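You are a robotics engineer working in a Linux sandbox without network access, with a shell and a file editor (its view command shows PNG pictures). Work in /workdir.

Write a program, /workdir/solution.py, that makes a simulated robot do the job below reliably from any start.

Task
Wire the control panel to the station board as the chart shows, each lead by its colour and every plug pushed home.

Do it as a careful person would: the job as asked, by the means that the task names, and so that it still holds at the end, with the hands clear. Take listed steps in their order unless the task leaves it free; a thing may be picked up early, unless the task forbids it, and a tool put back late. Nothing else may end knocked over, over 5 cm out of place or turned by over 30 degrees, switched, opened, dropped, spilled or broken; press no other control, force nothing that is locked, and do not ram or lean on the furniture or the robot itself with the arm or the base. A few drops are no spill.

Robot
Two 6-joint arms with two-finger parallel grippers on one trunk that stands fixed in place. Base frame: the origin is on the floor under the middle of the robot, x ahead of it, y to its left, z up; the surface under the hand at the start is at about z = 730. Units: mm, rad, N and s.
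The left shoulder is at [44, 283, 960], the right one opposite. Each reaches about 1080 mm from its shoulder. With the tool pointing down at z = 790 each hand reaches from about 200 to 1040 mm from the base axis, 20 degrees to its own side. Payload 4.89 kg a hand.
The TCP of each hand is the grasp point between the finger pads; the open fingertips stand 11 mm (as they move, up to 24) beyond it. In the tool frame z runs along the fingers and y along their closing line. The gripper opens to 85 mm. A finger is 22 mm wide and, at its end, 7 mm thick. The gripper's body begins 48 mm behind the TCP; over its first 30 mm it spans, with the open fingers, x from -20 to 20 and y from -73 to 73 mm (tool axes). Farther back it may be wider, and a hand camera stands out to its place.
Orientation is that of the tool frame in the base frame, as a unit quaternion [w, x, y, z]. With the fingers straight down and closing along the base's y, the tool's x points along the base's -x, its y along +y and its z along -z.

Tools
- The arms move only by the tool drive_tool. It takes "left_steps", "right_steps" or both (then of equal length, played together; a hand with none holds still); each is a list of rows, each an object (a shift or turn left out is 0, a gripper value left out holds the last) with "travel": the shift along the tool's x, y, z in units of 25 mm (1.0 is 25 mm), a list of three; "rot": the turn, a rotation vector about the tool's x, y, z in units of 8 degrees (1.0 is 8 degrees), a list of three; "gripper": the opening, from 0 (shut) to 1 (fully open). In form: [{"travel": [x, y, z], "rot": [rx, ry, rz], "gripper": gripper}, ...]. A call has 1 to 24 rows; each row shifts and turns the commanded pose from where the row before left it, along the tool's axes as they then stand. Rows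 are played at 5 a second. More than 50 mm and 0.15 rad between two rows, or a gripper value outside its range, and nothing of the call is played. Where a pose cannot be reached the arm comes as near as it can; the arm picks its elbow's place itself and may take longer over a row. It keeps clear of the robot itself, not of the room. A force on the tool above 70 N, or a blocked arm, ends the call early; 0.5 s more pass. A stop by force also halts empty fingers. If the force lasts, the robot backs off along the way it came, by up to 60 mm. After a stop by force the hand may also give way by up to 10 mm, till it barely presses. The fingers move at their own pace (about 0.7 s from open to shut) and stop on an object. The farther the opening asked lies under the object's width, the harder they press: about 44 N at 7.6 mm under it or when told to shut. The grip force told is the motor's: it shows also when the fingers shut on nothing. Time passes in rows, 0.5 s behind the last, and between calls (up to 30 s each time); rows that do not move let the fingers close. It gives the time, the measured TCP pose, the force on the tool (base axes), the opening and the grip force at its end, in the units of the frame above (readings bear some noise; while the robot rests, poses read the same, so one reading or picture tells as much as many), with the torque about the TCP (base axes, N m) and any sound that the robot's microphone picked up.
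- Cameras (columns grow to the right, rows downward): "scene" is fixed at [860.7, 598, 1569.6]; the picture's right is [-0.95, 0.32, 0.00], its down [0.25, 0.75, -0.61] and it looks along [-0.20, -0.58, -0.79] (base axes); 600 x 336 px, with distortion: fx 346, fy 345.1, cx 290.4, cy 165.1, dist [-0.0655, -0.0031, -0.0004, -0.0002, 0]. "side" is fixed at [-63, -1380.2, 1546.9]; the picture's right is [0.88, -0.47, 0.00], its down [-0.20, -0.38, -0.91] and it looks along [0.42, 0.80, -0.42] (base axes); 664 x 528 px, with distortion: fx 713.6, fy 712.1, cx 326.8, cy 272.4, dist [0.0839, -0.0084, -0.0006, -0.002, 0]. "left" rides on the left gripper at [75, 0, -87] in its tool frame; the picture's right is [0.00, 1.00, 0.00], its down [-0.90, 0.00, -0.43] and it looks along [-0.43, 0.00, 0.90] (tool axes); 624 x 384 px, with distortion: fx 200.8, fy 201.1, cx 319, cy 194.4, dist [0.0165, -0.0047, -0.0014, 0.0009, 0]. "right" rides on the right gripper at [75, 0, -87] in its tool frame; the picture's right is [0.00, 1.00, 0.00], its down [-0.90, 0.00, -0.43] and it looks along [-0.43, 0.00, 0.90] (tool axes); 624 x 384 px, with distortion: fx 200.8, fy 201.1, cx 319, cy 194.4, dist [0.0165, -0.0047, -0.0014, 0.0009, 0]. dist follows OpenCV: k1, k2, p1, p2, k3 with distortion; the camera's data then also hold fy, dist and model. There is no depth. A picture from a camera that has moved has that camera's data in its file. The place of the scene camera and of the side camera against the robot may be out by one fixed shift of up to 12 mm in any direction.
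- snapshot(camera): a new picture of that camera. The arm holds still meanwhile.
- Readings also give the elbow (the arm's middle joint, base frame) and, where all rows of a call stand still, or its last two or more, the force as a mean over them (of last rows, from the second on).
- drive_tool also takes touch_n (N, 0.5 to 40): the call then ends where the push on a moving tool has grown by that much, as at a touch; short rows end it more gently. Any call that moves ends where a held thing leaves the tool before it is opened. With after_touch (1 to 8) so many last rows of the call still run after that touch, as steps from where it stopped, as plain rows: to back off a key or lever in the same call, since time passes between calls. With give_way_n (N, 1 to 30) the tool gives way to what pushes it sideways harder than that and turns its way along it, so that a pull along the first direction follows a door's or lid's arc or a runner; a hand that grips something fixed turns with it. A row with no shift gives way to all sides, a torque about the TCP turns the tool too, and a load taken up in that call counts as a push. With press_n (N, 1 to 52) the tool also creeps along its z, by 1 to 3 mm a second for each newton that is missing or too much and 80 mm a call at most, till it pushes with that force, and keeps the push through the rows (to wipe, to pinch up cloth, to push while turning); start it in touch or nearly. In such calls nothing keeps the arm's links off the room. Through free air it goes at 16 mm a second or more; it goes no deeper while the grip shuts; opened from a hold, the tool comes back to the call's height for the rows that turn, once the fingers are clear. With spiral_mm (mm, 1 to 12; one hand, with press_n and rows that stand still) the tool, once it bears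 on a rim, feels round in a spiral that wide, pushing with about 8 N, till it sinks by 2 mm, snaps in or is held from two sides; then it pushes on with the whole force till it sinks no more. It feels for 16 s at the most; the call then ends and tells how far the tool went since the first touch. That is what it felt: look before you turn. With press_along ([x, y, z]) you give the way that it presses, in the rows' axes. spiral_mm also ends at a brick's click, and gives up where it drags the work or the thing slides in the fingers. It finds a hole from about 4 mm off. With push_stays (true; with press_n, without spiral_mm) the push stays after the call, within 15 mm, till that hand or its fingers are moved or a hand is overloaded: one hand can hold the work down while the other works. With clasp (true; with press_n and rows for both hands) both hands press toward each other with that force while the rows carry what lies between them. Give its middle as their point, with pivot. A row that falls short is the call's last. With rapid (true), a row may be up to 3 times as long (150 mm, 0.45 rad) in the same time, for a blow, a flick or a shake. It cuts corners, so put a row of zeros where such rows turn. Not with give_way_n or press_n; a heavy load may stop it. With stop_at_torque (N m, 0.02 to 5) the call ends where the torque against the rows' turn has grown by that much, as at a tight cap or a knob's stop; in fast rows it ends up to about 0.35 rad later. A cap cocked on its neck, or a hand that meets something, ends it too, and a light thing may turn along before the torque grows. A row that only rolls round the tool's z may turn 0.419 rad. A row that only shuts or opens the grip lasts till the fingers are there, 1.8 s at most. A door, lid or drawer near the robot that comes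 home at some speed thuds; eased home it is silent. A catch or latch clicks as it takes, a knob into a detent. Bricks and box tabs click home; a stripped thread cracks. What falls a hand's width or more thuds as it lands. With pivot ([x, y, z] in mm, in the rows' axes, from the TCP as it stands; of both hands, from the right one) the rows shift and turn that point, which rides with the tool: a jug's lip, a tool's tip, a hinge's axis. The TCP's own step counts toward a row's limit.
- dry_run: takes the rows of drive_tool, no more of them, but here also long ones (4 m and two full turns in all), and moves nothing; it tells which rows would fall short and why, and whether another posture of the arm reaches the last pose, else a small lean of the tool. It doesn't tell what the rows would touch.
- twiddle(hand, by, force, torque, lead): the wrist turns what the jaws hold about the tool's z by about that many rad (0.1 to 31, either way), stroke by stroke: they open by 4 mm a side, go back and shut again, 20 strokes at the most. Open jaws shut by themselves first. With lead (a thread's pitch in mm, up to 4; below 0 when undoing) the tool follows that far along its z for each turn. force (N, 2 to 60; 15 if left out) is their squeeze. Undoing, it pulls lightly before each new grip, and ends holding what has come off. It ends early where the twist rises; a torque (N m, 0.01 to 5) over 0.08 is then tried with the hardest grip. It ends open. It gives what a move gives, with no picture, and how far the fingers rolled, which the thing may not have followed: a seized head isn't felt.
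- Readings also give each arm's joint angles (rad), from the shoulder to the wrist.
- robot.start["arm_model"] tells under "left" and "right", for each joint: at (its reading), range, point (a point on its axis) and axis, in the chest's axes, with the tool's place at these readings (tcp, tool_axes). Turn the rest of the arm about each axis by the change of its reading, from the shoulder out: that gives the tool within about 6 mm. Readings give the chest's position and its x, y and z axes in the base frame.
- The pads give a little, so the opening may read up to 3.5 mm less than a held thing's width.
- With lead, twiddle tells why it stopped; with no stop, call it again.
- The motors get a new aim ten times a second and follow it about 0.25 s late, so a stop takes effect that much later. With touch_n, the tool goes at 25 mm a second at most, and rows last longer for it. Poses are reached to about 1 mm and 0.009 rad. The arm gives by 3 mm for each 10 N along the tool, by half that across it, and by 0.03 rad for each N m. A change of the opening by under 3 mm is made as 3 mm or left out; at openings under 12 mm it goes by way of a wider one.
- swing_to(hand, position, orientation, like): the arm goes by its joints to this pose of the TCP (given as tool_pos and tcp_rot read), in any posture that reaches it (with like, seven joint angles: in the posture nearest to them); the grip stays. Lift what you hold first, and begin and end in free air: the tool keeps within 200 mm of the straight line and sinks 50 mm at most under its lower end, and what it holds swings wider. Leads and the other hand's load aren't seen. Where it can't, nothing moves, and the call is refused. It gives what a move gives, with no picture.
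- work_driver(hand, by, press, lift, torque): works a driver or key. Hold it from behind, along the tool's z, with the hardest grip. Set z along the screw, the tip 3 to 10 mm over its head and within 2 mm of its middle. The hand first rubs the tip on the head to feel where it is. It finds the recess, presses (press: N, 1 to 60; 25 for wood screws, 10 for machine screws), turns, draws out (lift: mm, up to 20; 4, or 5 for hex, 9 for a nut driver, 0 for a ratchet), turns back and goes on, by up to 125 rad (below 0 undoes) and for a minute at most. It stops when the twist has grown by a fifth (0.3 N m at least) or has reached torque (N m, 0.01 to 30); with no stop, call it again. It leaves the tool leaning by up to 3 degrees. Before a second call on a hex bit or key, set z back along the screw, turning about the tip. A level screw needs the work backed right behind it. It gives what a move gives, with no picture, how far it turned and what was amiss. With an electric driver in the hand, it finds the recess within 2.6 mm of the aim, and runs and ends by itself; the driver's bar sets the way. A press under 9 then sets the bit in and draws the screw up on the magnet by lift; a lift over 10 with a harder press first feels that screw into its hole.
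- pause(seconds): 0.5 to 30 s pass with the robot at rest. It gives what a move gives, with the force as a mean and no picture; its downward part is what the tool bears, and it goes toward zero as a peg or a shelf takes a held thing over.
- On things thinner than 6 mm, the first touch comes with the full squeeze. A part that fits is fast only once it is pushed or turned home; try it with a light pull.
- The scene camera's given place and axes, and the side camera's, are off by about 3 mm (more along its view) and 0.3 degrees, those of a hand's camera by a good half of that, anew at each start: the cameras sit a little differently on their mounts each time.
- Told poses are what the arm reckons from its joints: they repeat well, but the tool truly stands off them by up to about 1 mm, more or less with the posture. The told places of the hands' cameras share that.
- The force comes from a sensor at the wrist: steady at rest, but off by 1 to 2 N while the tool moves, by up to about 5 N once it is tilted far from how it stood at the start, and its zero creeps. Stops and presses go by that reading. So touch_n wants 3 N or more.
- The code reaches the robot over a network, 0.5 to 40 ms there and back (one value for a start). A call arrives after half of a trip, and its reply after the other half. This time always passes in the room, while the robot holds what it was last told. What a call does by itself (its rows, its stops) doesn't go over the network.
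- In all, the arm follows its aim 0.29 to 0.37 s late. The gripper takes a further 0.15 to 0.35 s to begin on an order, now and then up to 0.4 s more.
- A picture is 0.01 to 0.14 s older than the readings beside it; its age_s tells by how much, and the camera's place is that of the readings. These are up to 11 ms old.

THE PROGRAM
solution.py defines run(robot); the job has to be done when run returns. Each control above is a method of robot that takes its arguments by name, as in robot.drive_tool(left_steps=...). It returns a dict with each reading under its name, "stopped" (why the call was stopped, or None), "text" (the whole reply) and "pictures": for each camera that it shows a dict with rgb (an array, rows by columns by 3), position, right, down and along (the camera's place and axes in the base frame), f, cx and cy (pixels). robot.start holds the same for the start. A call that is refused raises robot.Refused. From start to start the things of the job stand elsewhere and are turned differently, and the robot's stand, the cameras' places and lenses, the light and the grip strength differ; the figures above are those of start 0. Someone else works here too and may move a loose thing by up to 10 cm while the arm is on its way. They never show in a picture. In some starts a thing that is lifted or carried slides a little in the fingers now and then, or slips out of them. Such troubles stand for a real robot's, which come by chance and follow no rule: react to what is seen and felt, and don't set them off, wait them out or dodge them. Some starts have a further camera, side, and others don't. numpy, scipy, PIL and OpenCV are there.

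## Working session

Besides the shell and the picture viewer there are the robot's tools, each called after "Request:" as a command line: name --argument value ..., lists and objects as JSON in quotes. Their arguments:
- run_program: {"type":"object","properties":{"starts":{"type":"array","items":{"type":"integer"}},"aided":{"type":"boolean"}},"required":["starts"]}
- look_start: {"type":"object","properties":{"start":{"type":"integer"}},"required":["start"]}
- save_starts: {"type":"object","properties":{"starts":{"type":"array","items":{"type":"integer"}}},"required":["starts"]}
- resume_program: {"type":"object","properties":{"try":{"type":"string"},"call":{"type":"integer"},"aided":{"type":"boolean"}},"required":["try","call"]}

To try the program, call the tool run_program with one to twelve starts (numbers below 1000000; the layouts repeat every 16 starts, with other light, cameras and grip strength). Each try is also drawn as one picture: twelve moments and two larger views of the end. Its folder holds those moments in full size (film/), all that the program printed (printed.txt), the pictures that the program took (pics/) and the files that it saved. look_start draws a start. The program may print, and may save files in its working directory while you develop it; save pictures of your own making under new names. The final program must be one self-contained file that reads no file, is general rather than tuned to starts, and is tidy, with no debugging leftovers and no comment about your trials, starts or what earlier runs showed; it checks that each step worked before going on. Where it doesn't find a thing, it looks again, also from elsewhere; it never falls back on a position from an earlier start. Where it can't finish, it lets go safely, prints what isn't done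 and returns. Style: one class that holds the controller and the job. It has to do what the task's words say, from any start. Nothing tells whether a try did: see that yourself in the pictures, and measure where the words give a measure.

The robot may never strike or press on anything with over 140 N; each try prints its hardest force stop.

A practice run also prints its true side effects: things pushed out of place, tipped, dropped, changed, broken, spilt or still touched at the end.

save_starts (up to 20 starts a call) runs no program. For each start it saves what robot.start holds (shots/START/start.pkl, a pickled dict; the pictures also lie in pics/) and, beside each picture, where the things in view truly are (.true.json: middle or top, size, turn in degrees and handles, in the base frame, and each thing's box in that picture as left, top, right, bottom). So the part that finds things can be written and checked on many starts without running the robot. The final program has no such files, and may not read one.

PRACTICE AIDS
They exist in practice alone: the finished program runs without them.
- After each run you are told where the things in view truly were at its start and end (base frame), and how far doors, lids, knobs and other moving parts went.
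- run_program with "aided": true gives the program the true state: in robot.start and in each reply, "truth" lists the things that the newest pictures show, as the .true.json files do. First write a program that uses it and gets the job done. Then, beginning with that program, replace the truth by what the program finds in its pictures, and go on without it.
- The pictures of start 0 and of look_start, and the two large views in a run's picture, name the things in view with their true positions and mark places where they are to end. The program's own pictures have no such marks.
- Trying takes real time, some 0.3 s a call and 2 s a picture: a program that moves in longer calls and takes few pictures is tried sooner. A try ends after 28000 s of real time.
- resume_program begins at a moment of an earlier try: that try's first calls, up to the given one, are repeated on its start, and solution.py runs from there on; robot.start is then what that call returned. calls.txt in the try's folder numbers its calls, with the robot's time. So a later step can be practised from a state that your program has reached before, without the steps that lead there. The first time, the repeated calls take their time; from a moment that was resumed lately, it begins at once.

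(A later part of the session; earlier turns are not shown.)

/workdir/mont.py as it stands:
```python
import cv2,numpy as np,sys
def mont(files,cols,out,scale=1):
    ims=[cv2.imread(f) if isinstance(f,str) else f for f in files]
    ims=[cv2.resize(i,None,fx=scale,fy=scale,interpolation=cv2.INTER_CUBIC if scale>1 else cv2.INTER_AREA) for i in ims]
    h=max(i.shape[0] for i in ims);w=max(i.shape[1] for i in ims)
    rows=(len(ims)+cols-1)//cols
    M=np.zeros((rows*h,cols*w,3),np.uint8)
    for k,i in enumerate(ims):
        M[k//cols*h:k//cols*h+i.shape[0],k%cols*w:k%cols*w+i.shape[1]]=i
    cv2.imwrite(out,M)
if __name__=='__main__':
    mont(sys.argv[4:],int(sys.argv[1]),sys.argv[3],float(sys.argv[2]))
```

View /workdir/v/c.png

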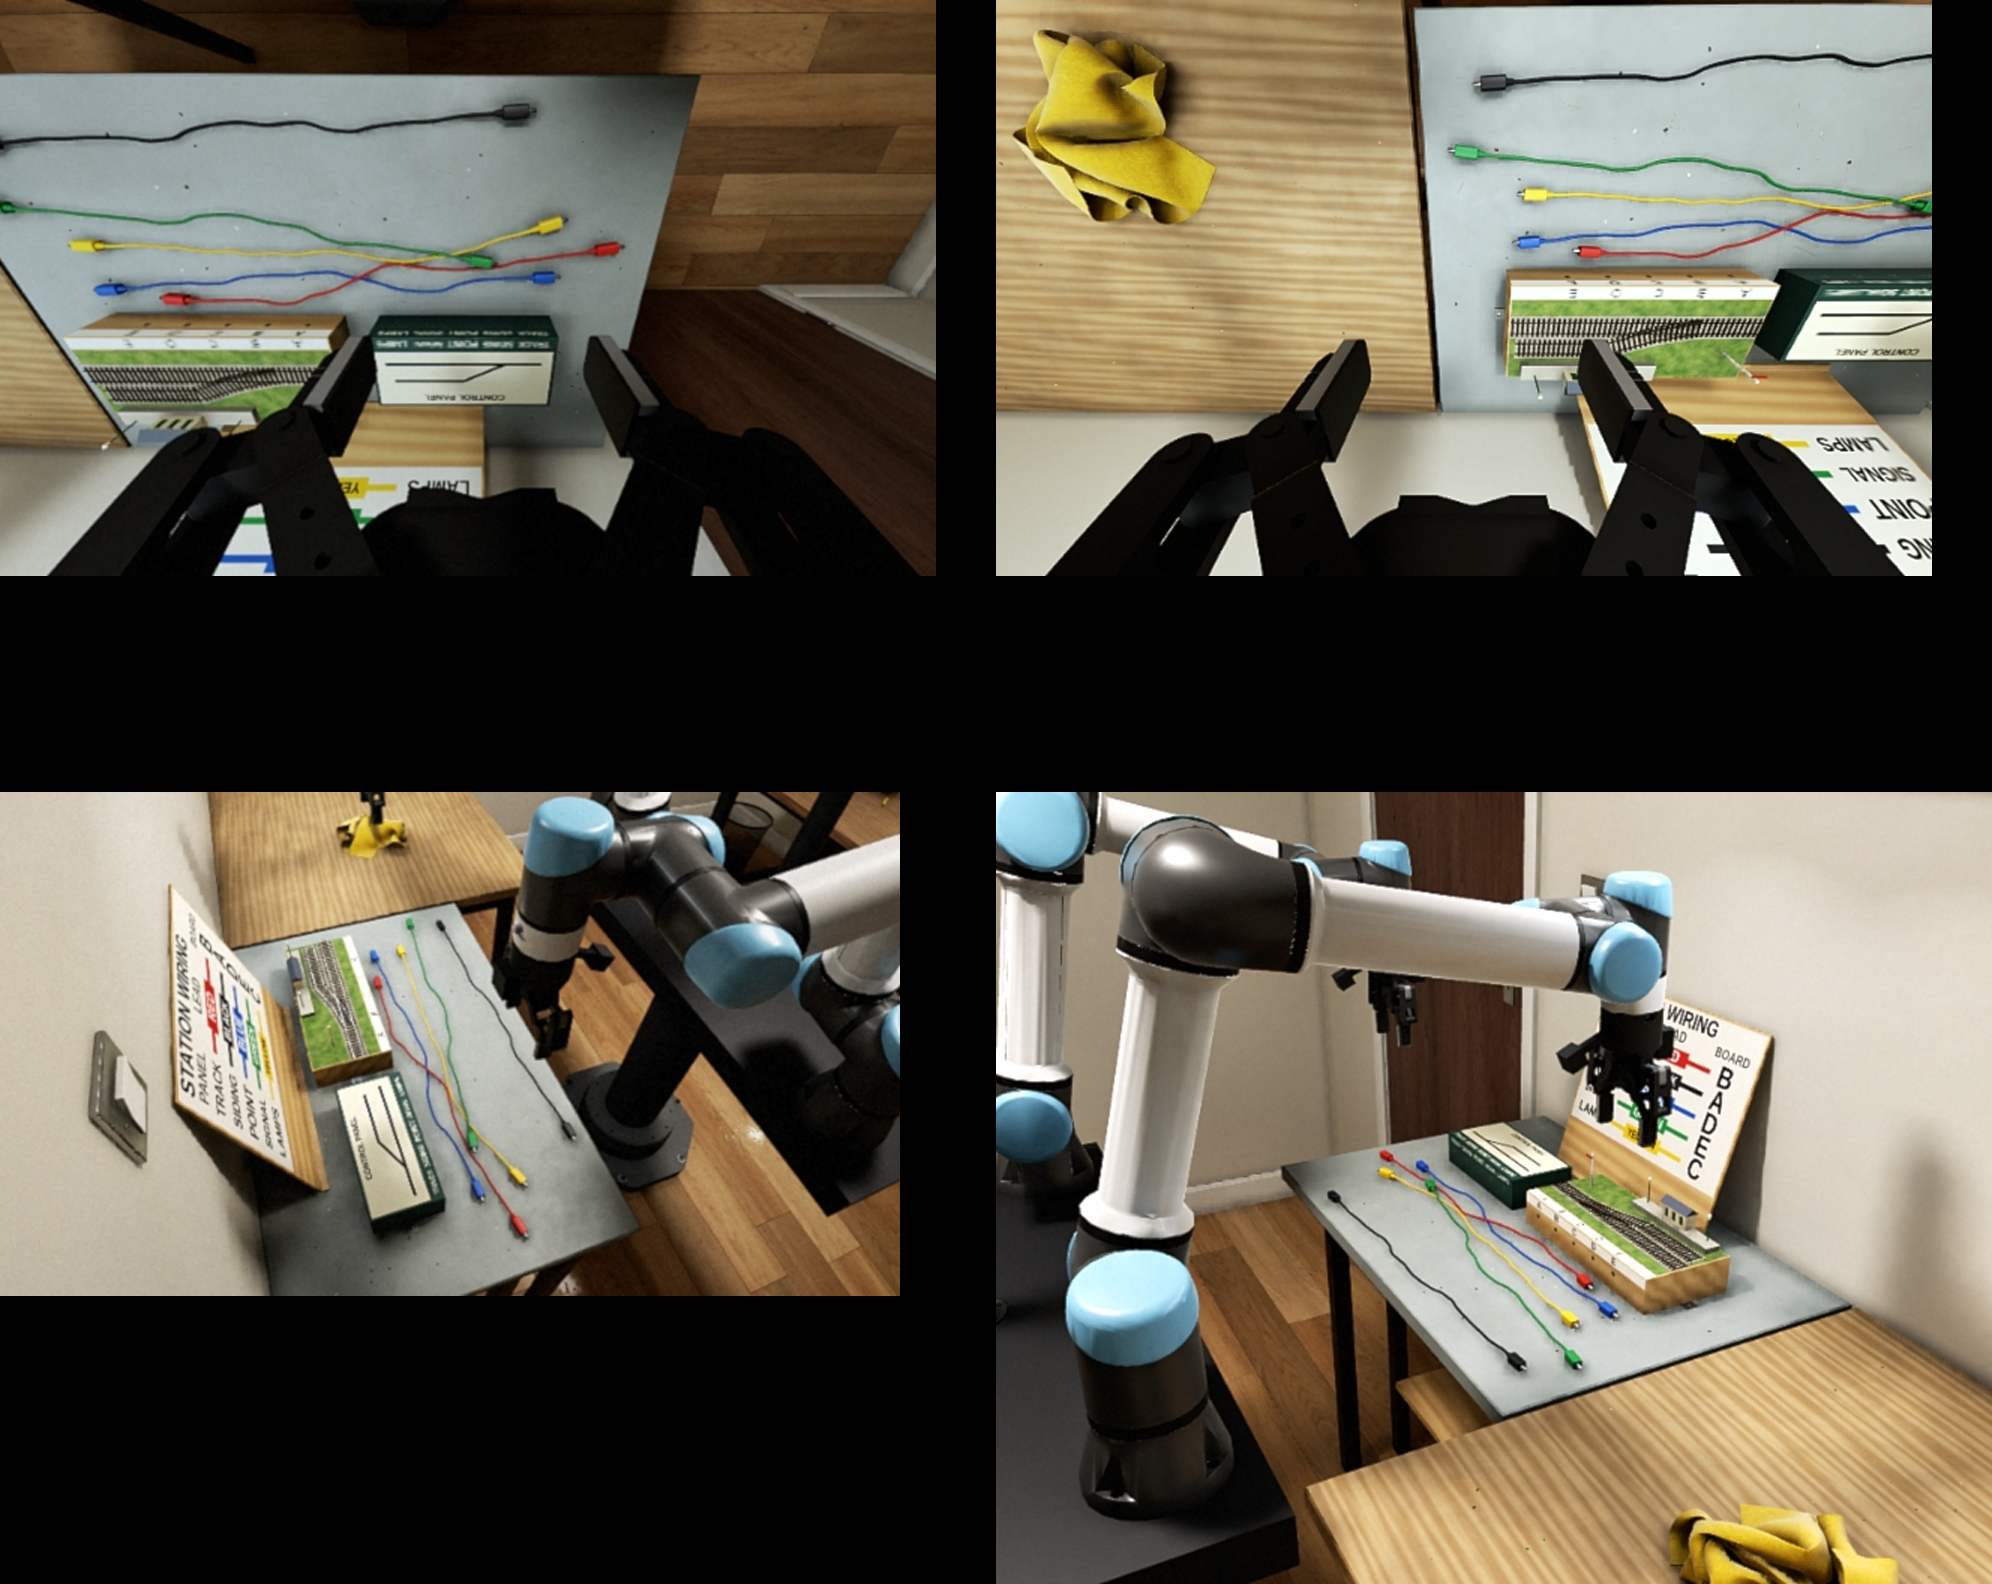

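View /workdir/v/a.png

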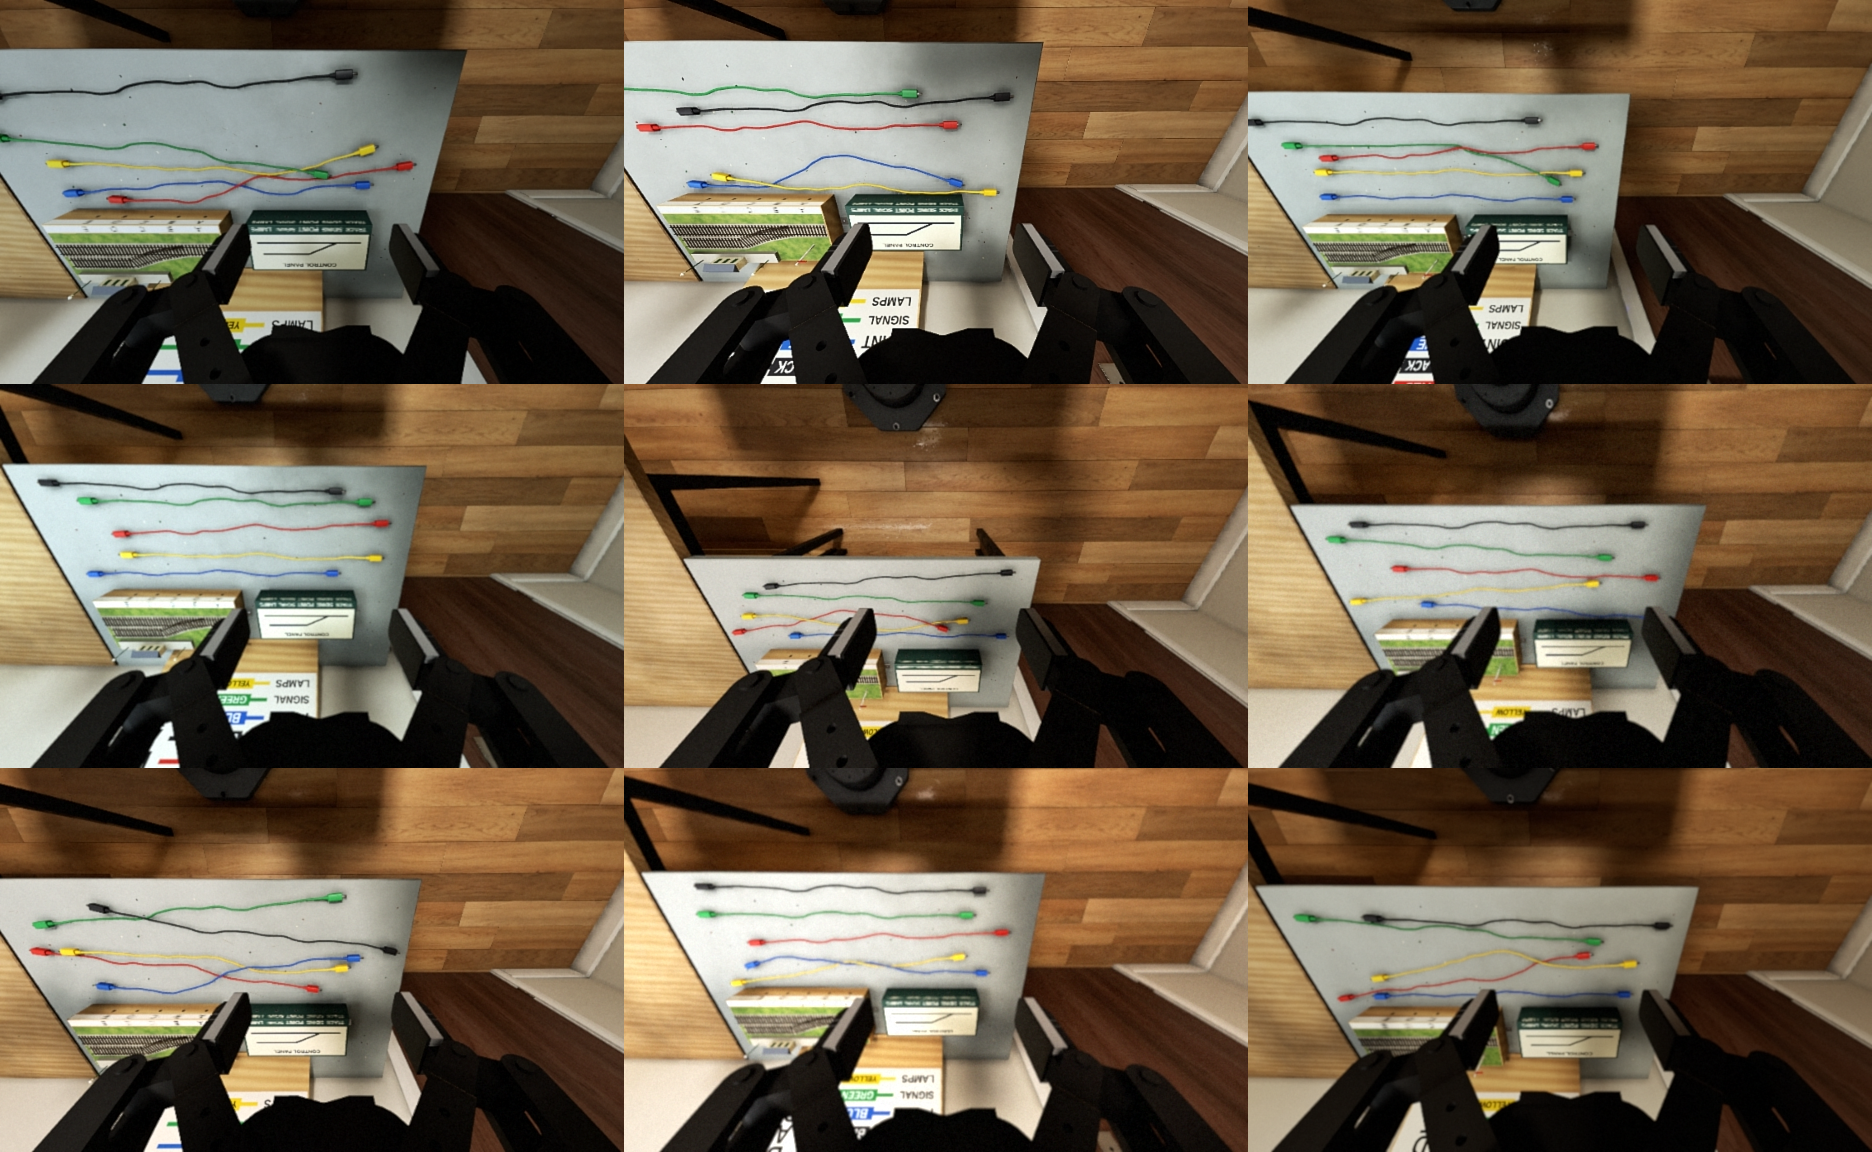

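View /workdir/v/b.png

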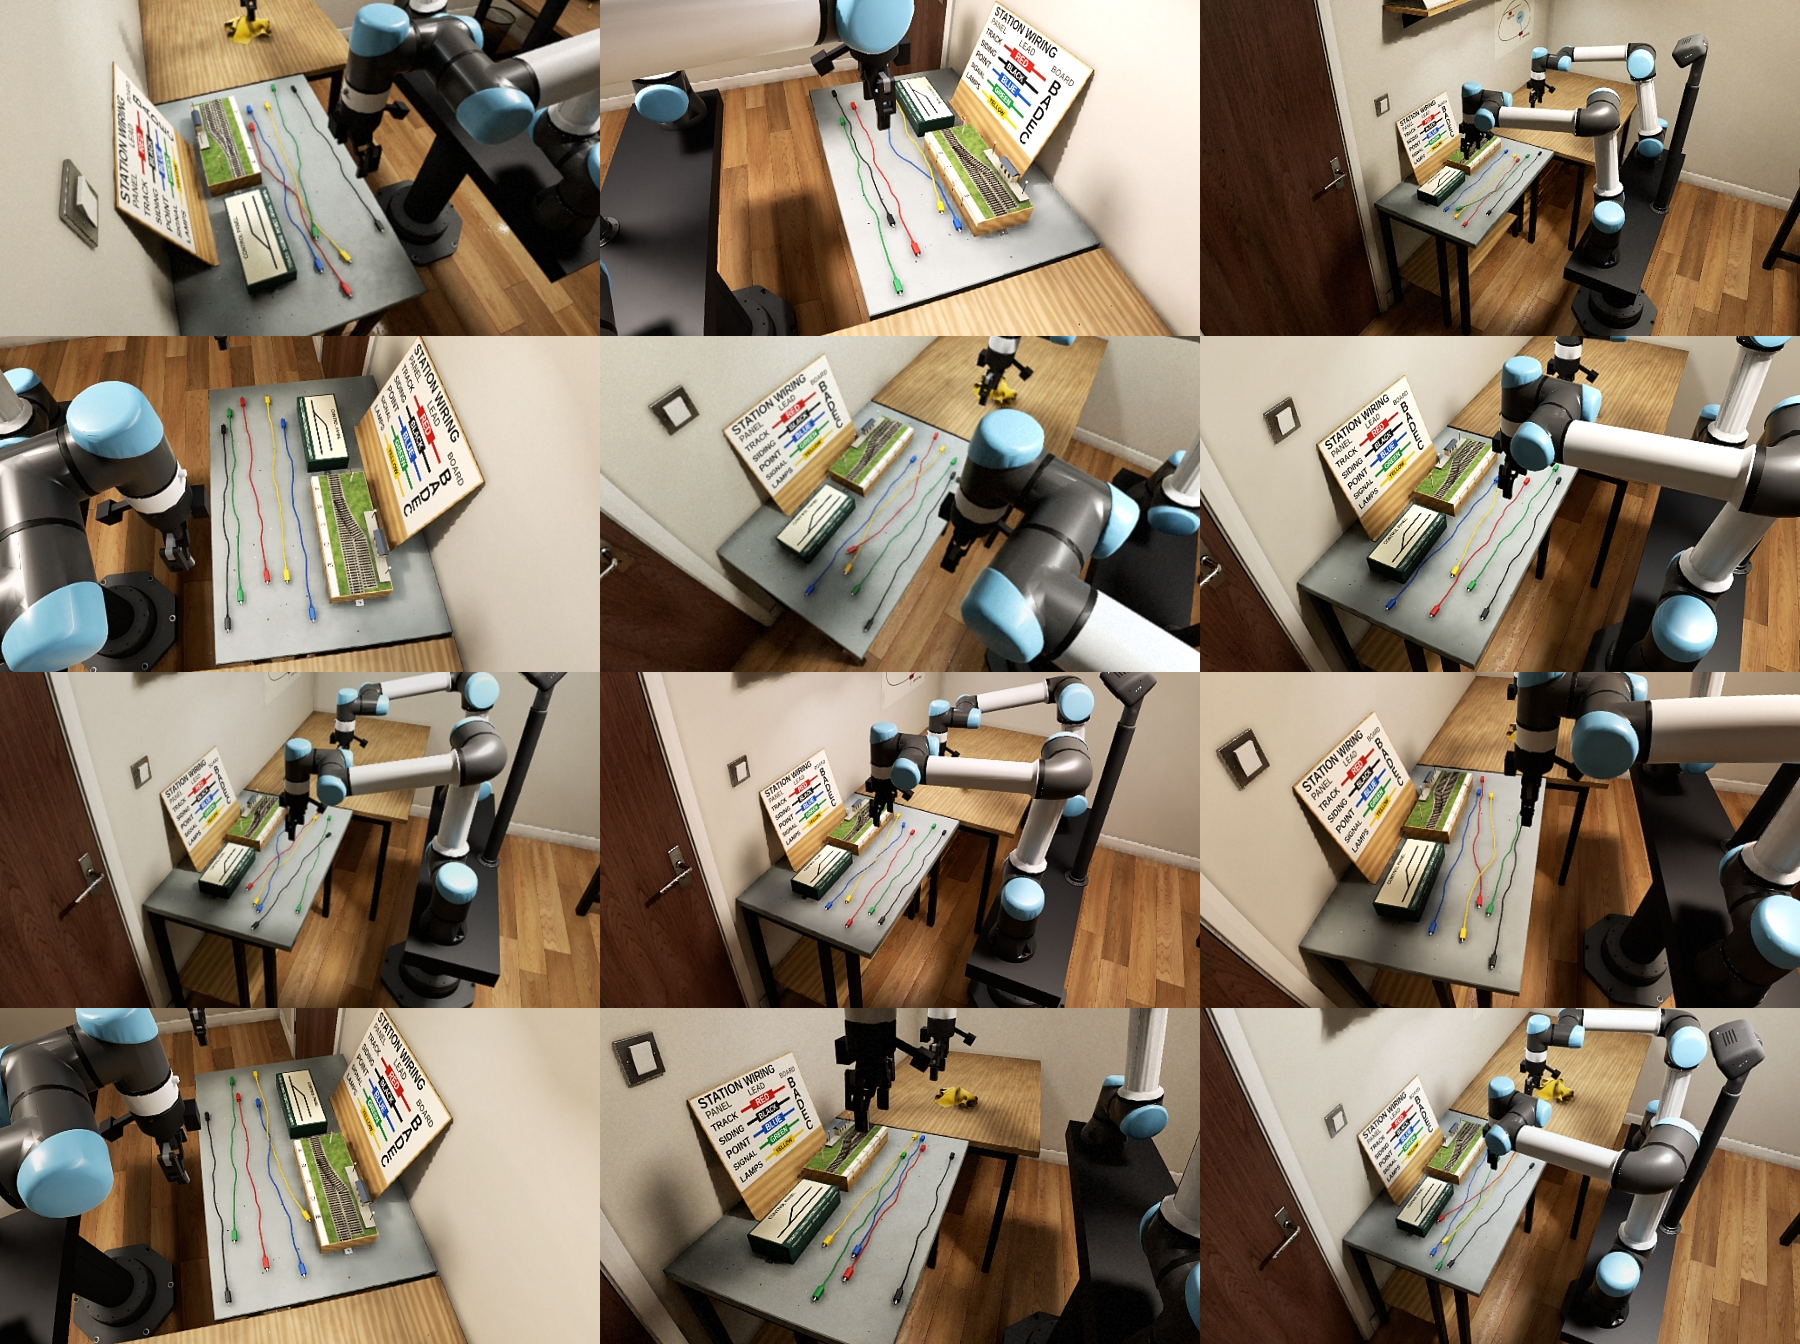

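```bash
cd /workdir; python3 mont.py 3 1 v/a.png shots/{9,10,11,12,13,14,15}/pics/000_left.png
python3 mont.py 3 1 v/b.png shots/{12,13,14,15}/pics/000_scene.png shots/{1,2,3,4,5}/pics/000_side.png
python3 - <<'E'
import pickle,json,glob
for s in range(16):
    st=pickle.load(open(f'shots/{s}/start.pkl','rb'))
    th={}
    for f in glob.glob(f'shots/{s}/pics/*.true.json'):
        for t in json.load(open(f))['things']:
            th[(t['name'],tuple(t['centre']))]=t
    print(s,st['left_tool_pos'],st['right_tool_pos'],st['chest position'],st['chest axes'][0], {c:(p['rgb'].shape,p['f']) for c,p in st['pictures'].items() if c in('left',)})
    print('   ',sorted([(k[0].split()[0],)+tuple(int(x) for x in k[1])+(t['tilt'],) for k,t in th.items() if 'plug' in k[0]]))
    print('   ',set(k[0] for k in th if 'plug' not in k[0] and 'lead' not in k[0]), set(tuple(t['size']) for t in th.values() if 'size' in t))
E
```

```text
0 [609.0, 221.0, 1029.2] [672.1, -360.4, 1054.6] [0.1, 0.0, 959.9] [1.0, 0.0004, 0.0] {'left': ((384, 624, 3), 200.8)}
    [('black', 500, 261, 737, 90), ('black', 533, -341, 737, 90), ('blue', 693, 310, 737, 90), ('blue', 714, -287, 737, 90), ('green', 602, -372, 737, 90), ('green', 670, 224, 737, 90), ('red', 653, 388, 737, 90), ('red', 728, -202, 737, 90), ('yellow', 621, 311, 737, 90), ('yellow', 651, -284, 737, 90)]
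    set() {(14.0, 14.0, 46.0)}
1 [627.2, 380.9, 1073.7] [545.0, -127.5, 1093.8] [0.1, 0.0, 960.0] [1.0, 0.0004, 0.0] {'left': ((384, 624, 3), 200.8)}
    [('black', 551, 492, 737, 90), ('black', 579, -110, 737, 90), ('blue', 724, 410, 737, 90), ('blue', 731, -171, 737, 90), ('green', 541, -283, 737, 90), ('green', 546, 319, 737, 90), ('red', 600, 396, 737, 90), ('red', 609, -207, 737, 90), ('yellow', 712, -109, 737, 90), ('yellow', 748, 489, 737, 90)]
    set() {(14.0, 14.0, 46.0)}
2 [650.5, 423.2, 1107.4] [652.4, -222.1, 1055.6] [0.3, 0.2, 960.1] [1.0, 0.0, 0.0] {'left': ((384, 624, 3), 200.8)}
    [('black', 617, 347, 737, 90), ('black', 625, -255, 737, 90), ('blue', 802, -179, 737, 90), ('blue', 806, 424, 737, 90), ('green', 674, -197, 737, 90), ('green', 757, 391, 737, 90), ('red', 672, 473, 737, 90), ('red', 703, -128, 737, 90), ('yellow', 736, 445, 737, 90), ('yellow', 737, -158, 737, 90)]
    set() {(14.0, 14.0, 46.0)}
3 [620.9, 382.7, 1118.5] [549.2, -113.2, 1127.1] [-0.2, -0.1, 960.0] [1.0, 0.0, 0.0] {'left': ((384, 624, 3), 200.8)}
    [('black', 551, -185, 737, 90), ('black', 564, 417, 737, 90), ('blue', 755, 416, 737, 90), ('blue', 759, -186, 737, 90), ('green', 585, 482, 737, 90), ('green', 586, -120, 737, 90), ('red', 631, 524, 737, 90), ('red', 656, -78, 737, 90), ('yellow', 707, -82, 737, 90), ('yellow', 714, 520, 737, 90)]
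    set() {(14.0, 14.0, 46.0)}
4 [517.1, 216.5, 1110.1] [664.3, -311.3, 1055.1] [-0.0, -0.1, 960.0] [1.0, 0.0004, 0.0] {'left': ((384, 624, 3), 200.8)}
    [('black', 646, 373, 737, 90), ('black', 686, -228, 737, 90), ('blue', 849, -218, 737, 90), ('blue', 849, 385, 737, 90), ('green', 713, -292, 737, 90), ('green', 735, 311, 737, 90), ('red', 822, 214, 737, 90), ('red', 835, -375, 737, 90), ('yellow', 779, -325, 737, 90), ('yellow', 794, 270, 737, 90)]
    set() {(14.0, 14.0, 46.0)}
5 [494.3, 264.1, 1093.8] [528.4, -187.4, 1061.4] [-0.1, 0.1, 960.2] [1.0, 0.0, 0.0] {'left': ((384, 624, 3), 200.8)}
    [('black', 503, -188, 737, 90), ('black', 504, 414, 737, 90), ('blue', 705, -102, 737, 90), ('blue', 750, 499, 737, 90), ('green', 536, -252, 737, 90), ('green', 578, 349, 737, 90), ('red', 606, -137, 737, 90), ('red', 630, 465, 737, 90), ('yellow', 646, 324, 737, 90), ('yellow', 696, -276, 737, 90)]
    set() {(14.0, 14.0, 46.0)}
6 [568.8, 407.6, 1061.7] [550.3, -107.7, 1055.4] [0.0, -0.0, 960.2] [1.0, 0.0, 0.0] {'left': ((384, 624, 3), 200.8)}
    [('black', 569, -32, 737, 89), ('black', 661, 563, 737, 90), ('blue', 678, 483, 737, 90), ('blue', 751, -103, 737, 90), ('green', 547, 438, 737, 90), ('green', 602, -162, 737, 90), ('red', 662, -203, 737, 90), ('red', 759, 391, 737, 90), ('yellow', 662, -139, 737, 90), ('yellow', 703, 457, 737, 90)]
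    set() {(14.0, 14.0, 46.0)}
7 [529.9, 383.2, 1122.4] [548.8, -113.8, 1034.2] [0.1, 0.2, 960.1] [1.0, 0.0, 0.0] {'left': ((384, 624, 3), 200.8)}
    [('black', 493, -140, 737, 90), ('black', 500, 462, 737, 90), ('blue', 683, -113, 737, 90), ('blue', 706, 484, 737, 90), ('green', 554, -166, 737, 90), ('green', 554, 436, 737, 90), ('red', 596, 524, 737, 90), ('red', 622, -78, 737, 90), ('yellow', 660, 422, 737, 90), ('yellow', 736, -172, 737, 90)]
    set() {(14.0, 14.0, 46.0)}
8 [550.0, 244.7, 1066.6] [609.1, -179.2, 1045.3] [0.0, 0.0, 960.3] [1.0, 0.0, 0.0] {'left': ((384, 624, 3), 200.8)}
    [('black', 576, -159, 737, 90), ('black', 590, 444, 737, 90), ('blue', 763, 386, 737, 90), ('blue', 769, -217, 737, 90), ('green', 577, -298, 737, 90), ('green', 625, 302, 737, 90), ('red', 659, 281, 737, 90), ('red', 775, -307, 737, 90), ('yellow', 680, 388, 737, 90), ('yellow', 718, -201, 737, 90)]
    set() {(14.0, 14.0, 46.0)}
9 [605.4, 289.2, 1084.6] [548.9, -113.5, 1110.4] [-0.1, -0.1, 960.0] [1.0, 0.0, 0.0] {'left': ((384, 624, 3), 200.8)}
    [('black', 550, 325, 737, 90), ('black', 556, -278, 737, 90), ('blue', 728, 350, 737, 90), ('blue', 750, -248, 737, 90), ('green', 591, -121, 737, 90), ('green', 651, 478, 737, 90), ('red', 662, -212, 737, 90), ('red', 664, 390, 737, 90), ('yellow', 741, 493, 737, 90), ('yellow', 794, -103, 737, 90)]
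    set() {(14.0, 14.0, 46.0)}
10 [609.8, 312.8, 1127.8] [611.7, -164.6, 1050.8] [0.0, 0.1, 960.0] [1.0, 0.0, 0.0] {'left': ((384, 624, 3), 200.8)}
    [('black', 541, 371, 737, 90), ('black', 552, -231, 737, 90), ('blue', 680, 285, 737, 90), ('blue', 685, -317, 737, 90), ('green', 706, 426, 737, 90), ('green', 714, -177, 737, 90), ('red', 664, -247, 737, 90), ('red', 668, 356, 737, 90), ('yellow', 716, -320, 737, 90), ('yellow', 762, 281, 737, 90)]
    set() {(14.0, 14.0, 46.0)}
11 [524.1, 200.0, 1092.1] [536.6, -162.2, 1118.6] [-0.1, -0.1, 960.0] [1.0, 0.0, 0.0] {'left': ((384, 624, 3), 200.8)}
    [('black', 512, -155, 737, 90), ('black', 609, 440, 737, 90), ('blue', 690, 420, 737, 90), ('blue', 729, -180, 737, 90), ('green', 643, 466, 737, 90), ('green', 668, -134, 737, 90), ('red', 609, -311, 737, 90), ('red', 739, 268, 737, 90), ('yellow', 599, -241, 737, 90), ('yellow', 675, 356, 737, 89)]
    set() {(14.0, 14.0, 46.0)}
12 [619.0, 273.7, 1129.0] [532.1, -176.4, 1078.1] [-0.0, -0.0, 959.9] [1.0, 0.0, 0.0] {'left': ((384, 624, 3), 200.8)}
    [('black', 614, 368, 737, 90), ('black', 643, -234, 737, 90), ('blue', 706, -318, 737, 90), ('blue', 801, 265, 737, 89), ('green', 685, -193, 737, 90), ('green', 715, 409, 737, 90), ('red', 635, -375, 737, 90), ('red', 693, 225, 737, 90), ('yellow', 732, -259, 737, 90), ('yellow', 792, 334, 737, 90)]
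    set() {(14.0, 14.0, 46.0)}
13 [597.7, 298.1, 1121.9] [648.8, -167.5, 1036.9] [0.2, -0.0, 960.2] [1.0, 0.0004, 0.0] {'left': ((384, 624, 3), 200.8)}
    [('black', 566, -120, 737, 90), ('black', 620, 480, 737, 90), ('blue', 752, 414, 737, 90), ('blue', 758, -188, 737, 90), ('green', 590, 328, 737, 88), ('green', 658, -267, 737, 90), ('red', 682, -86, 737, 90), ('red', 703, 516, 737, 90), ('yellow', 598, -236, 737, 90), ('yellow', 689, 357, 737, 90)]
    set() {(14.0, 14.0, 46.0)}
14 [683.1, 415.1, 1025.6] [650.9, -244.4, 1086.0] [-0.1, 0.1, 960.1] [1.0, 0.0, 0.0] {'left': ((384, 624, 3), 200.8)}
    [('black', 552, -167, 737, 90), ('black', 633, 420, 737, 90), ('blue', 746, -268, 737, 90), ('blue', 767, 334, 737, 90), ('green', 568, -262, 737, 90), ('green', 591, 333, 737, 90), ('red', 657, 306, 737, 90), ('red', 660, -296, 737, 90), ('yellow', 681, -187, 737, 90), ('yellow', 730, 413, 737, 90)]
    set() {(14.0, 14.0, 46.0)}
15 [661.9, 381.4, 1069.3] [539.7, -150.5, 1114.2] [0.0, -0.1, 960.0] [1.0, 0.0, 0.0] {'left': ((384, 624, 3), 200.8)}
    [('black', 496, 388, 737, 90), ('black', 516, -214, 737, 90), ('blue', 611, -276, 737, 90), ('blue', 680, 310, 737, 90), ('green', 557, -316, 737, 90), ('green', 579, 286, 737, 90), ('red', 595, 402, 737, 90), ('red', 598, -200, 737, 90), ('yellow', 627, 329, 737, 90), ('yellow', 689, -268, 737, 90)]
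    set() {(14.0, 14.0, 46.0)}
```

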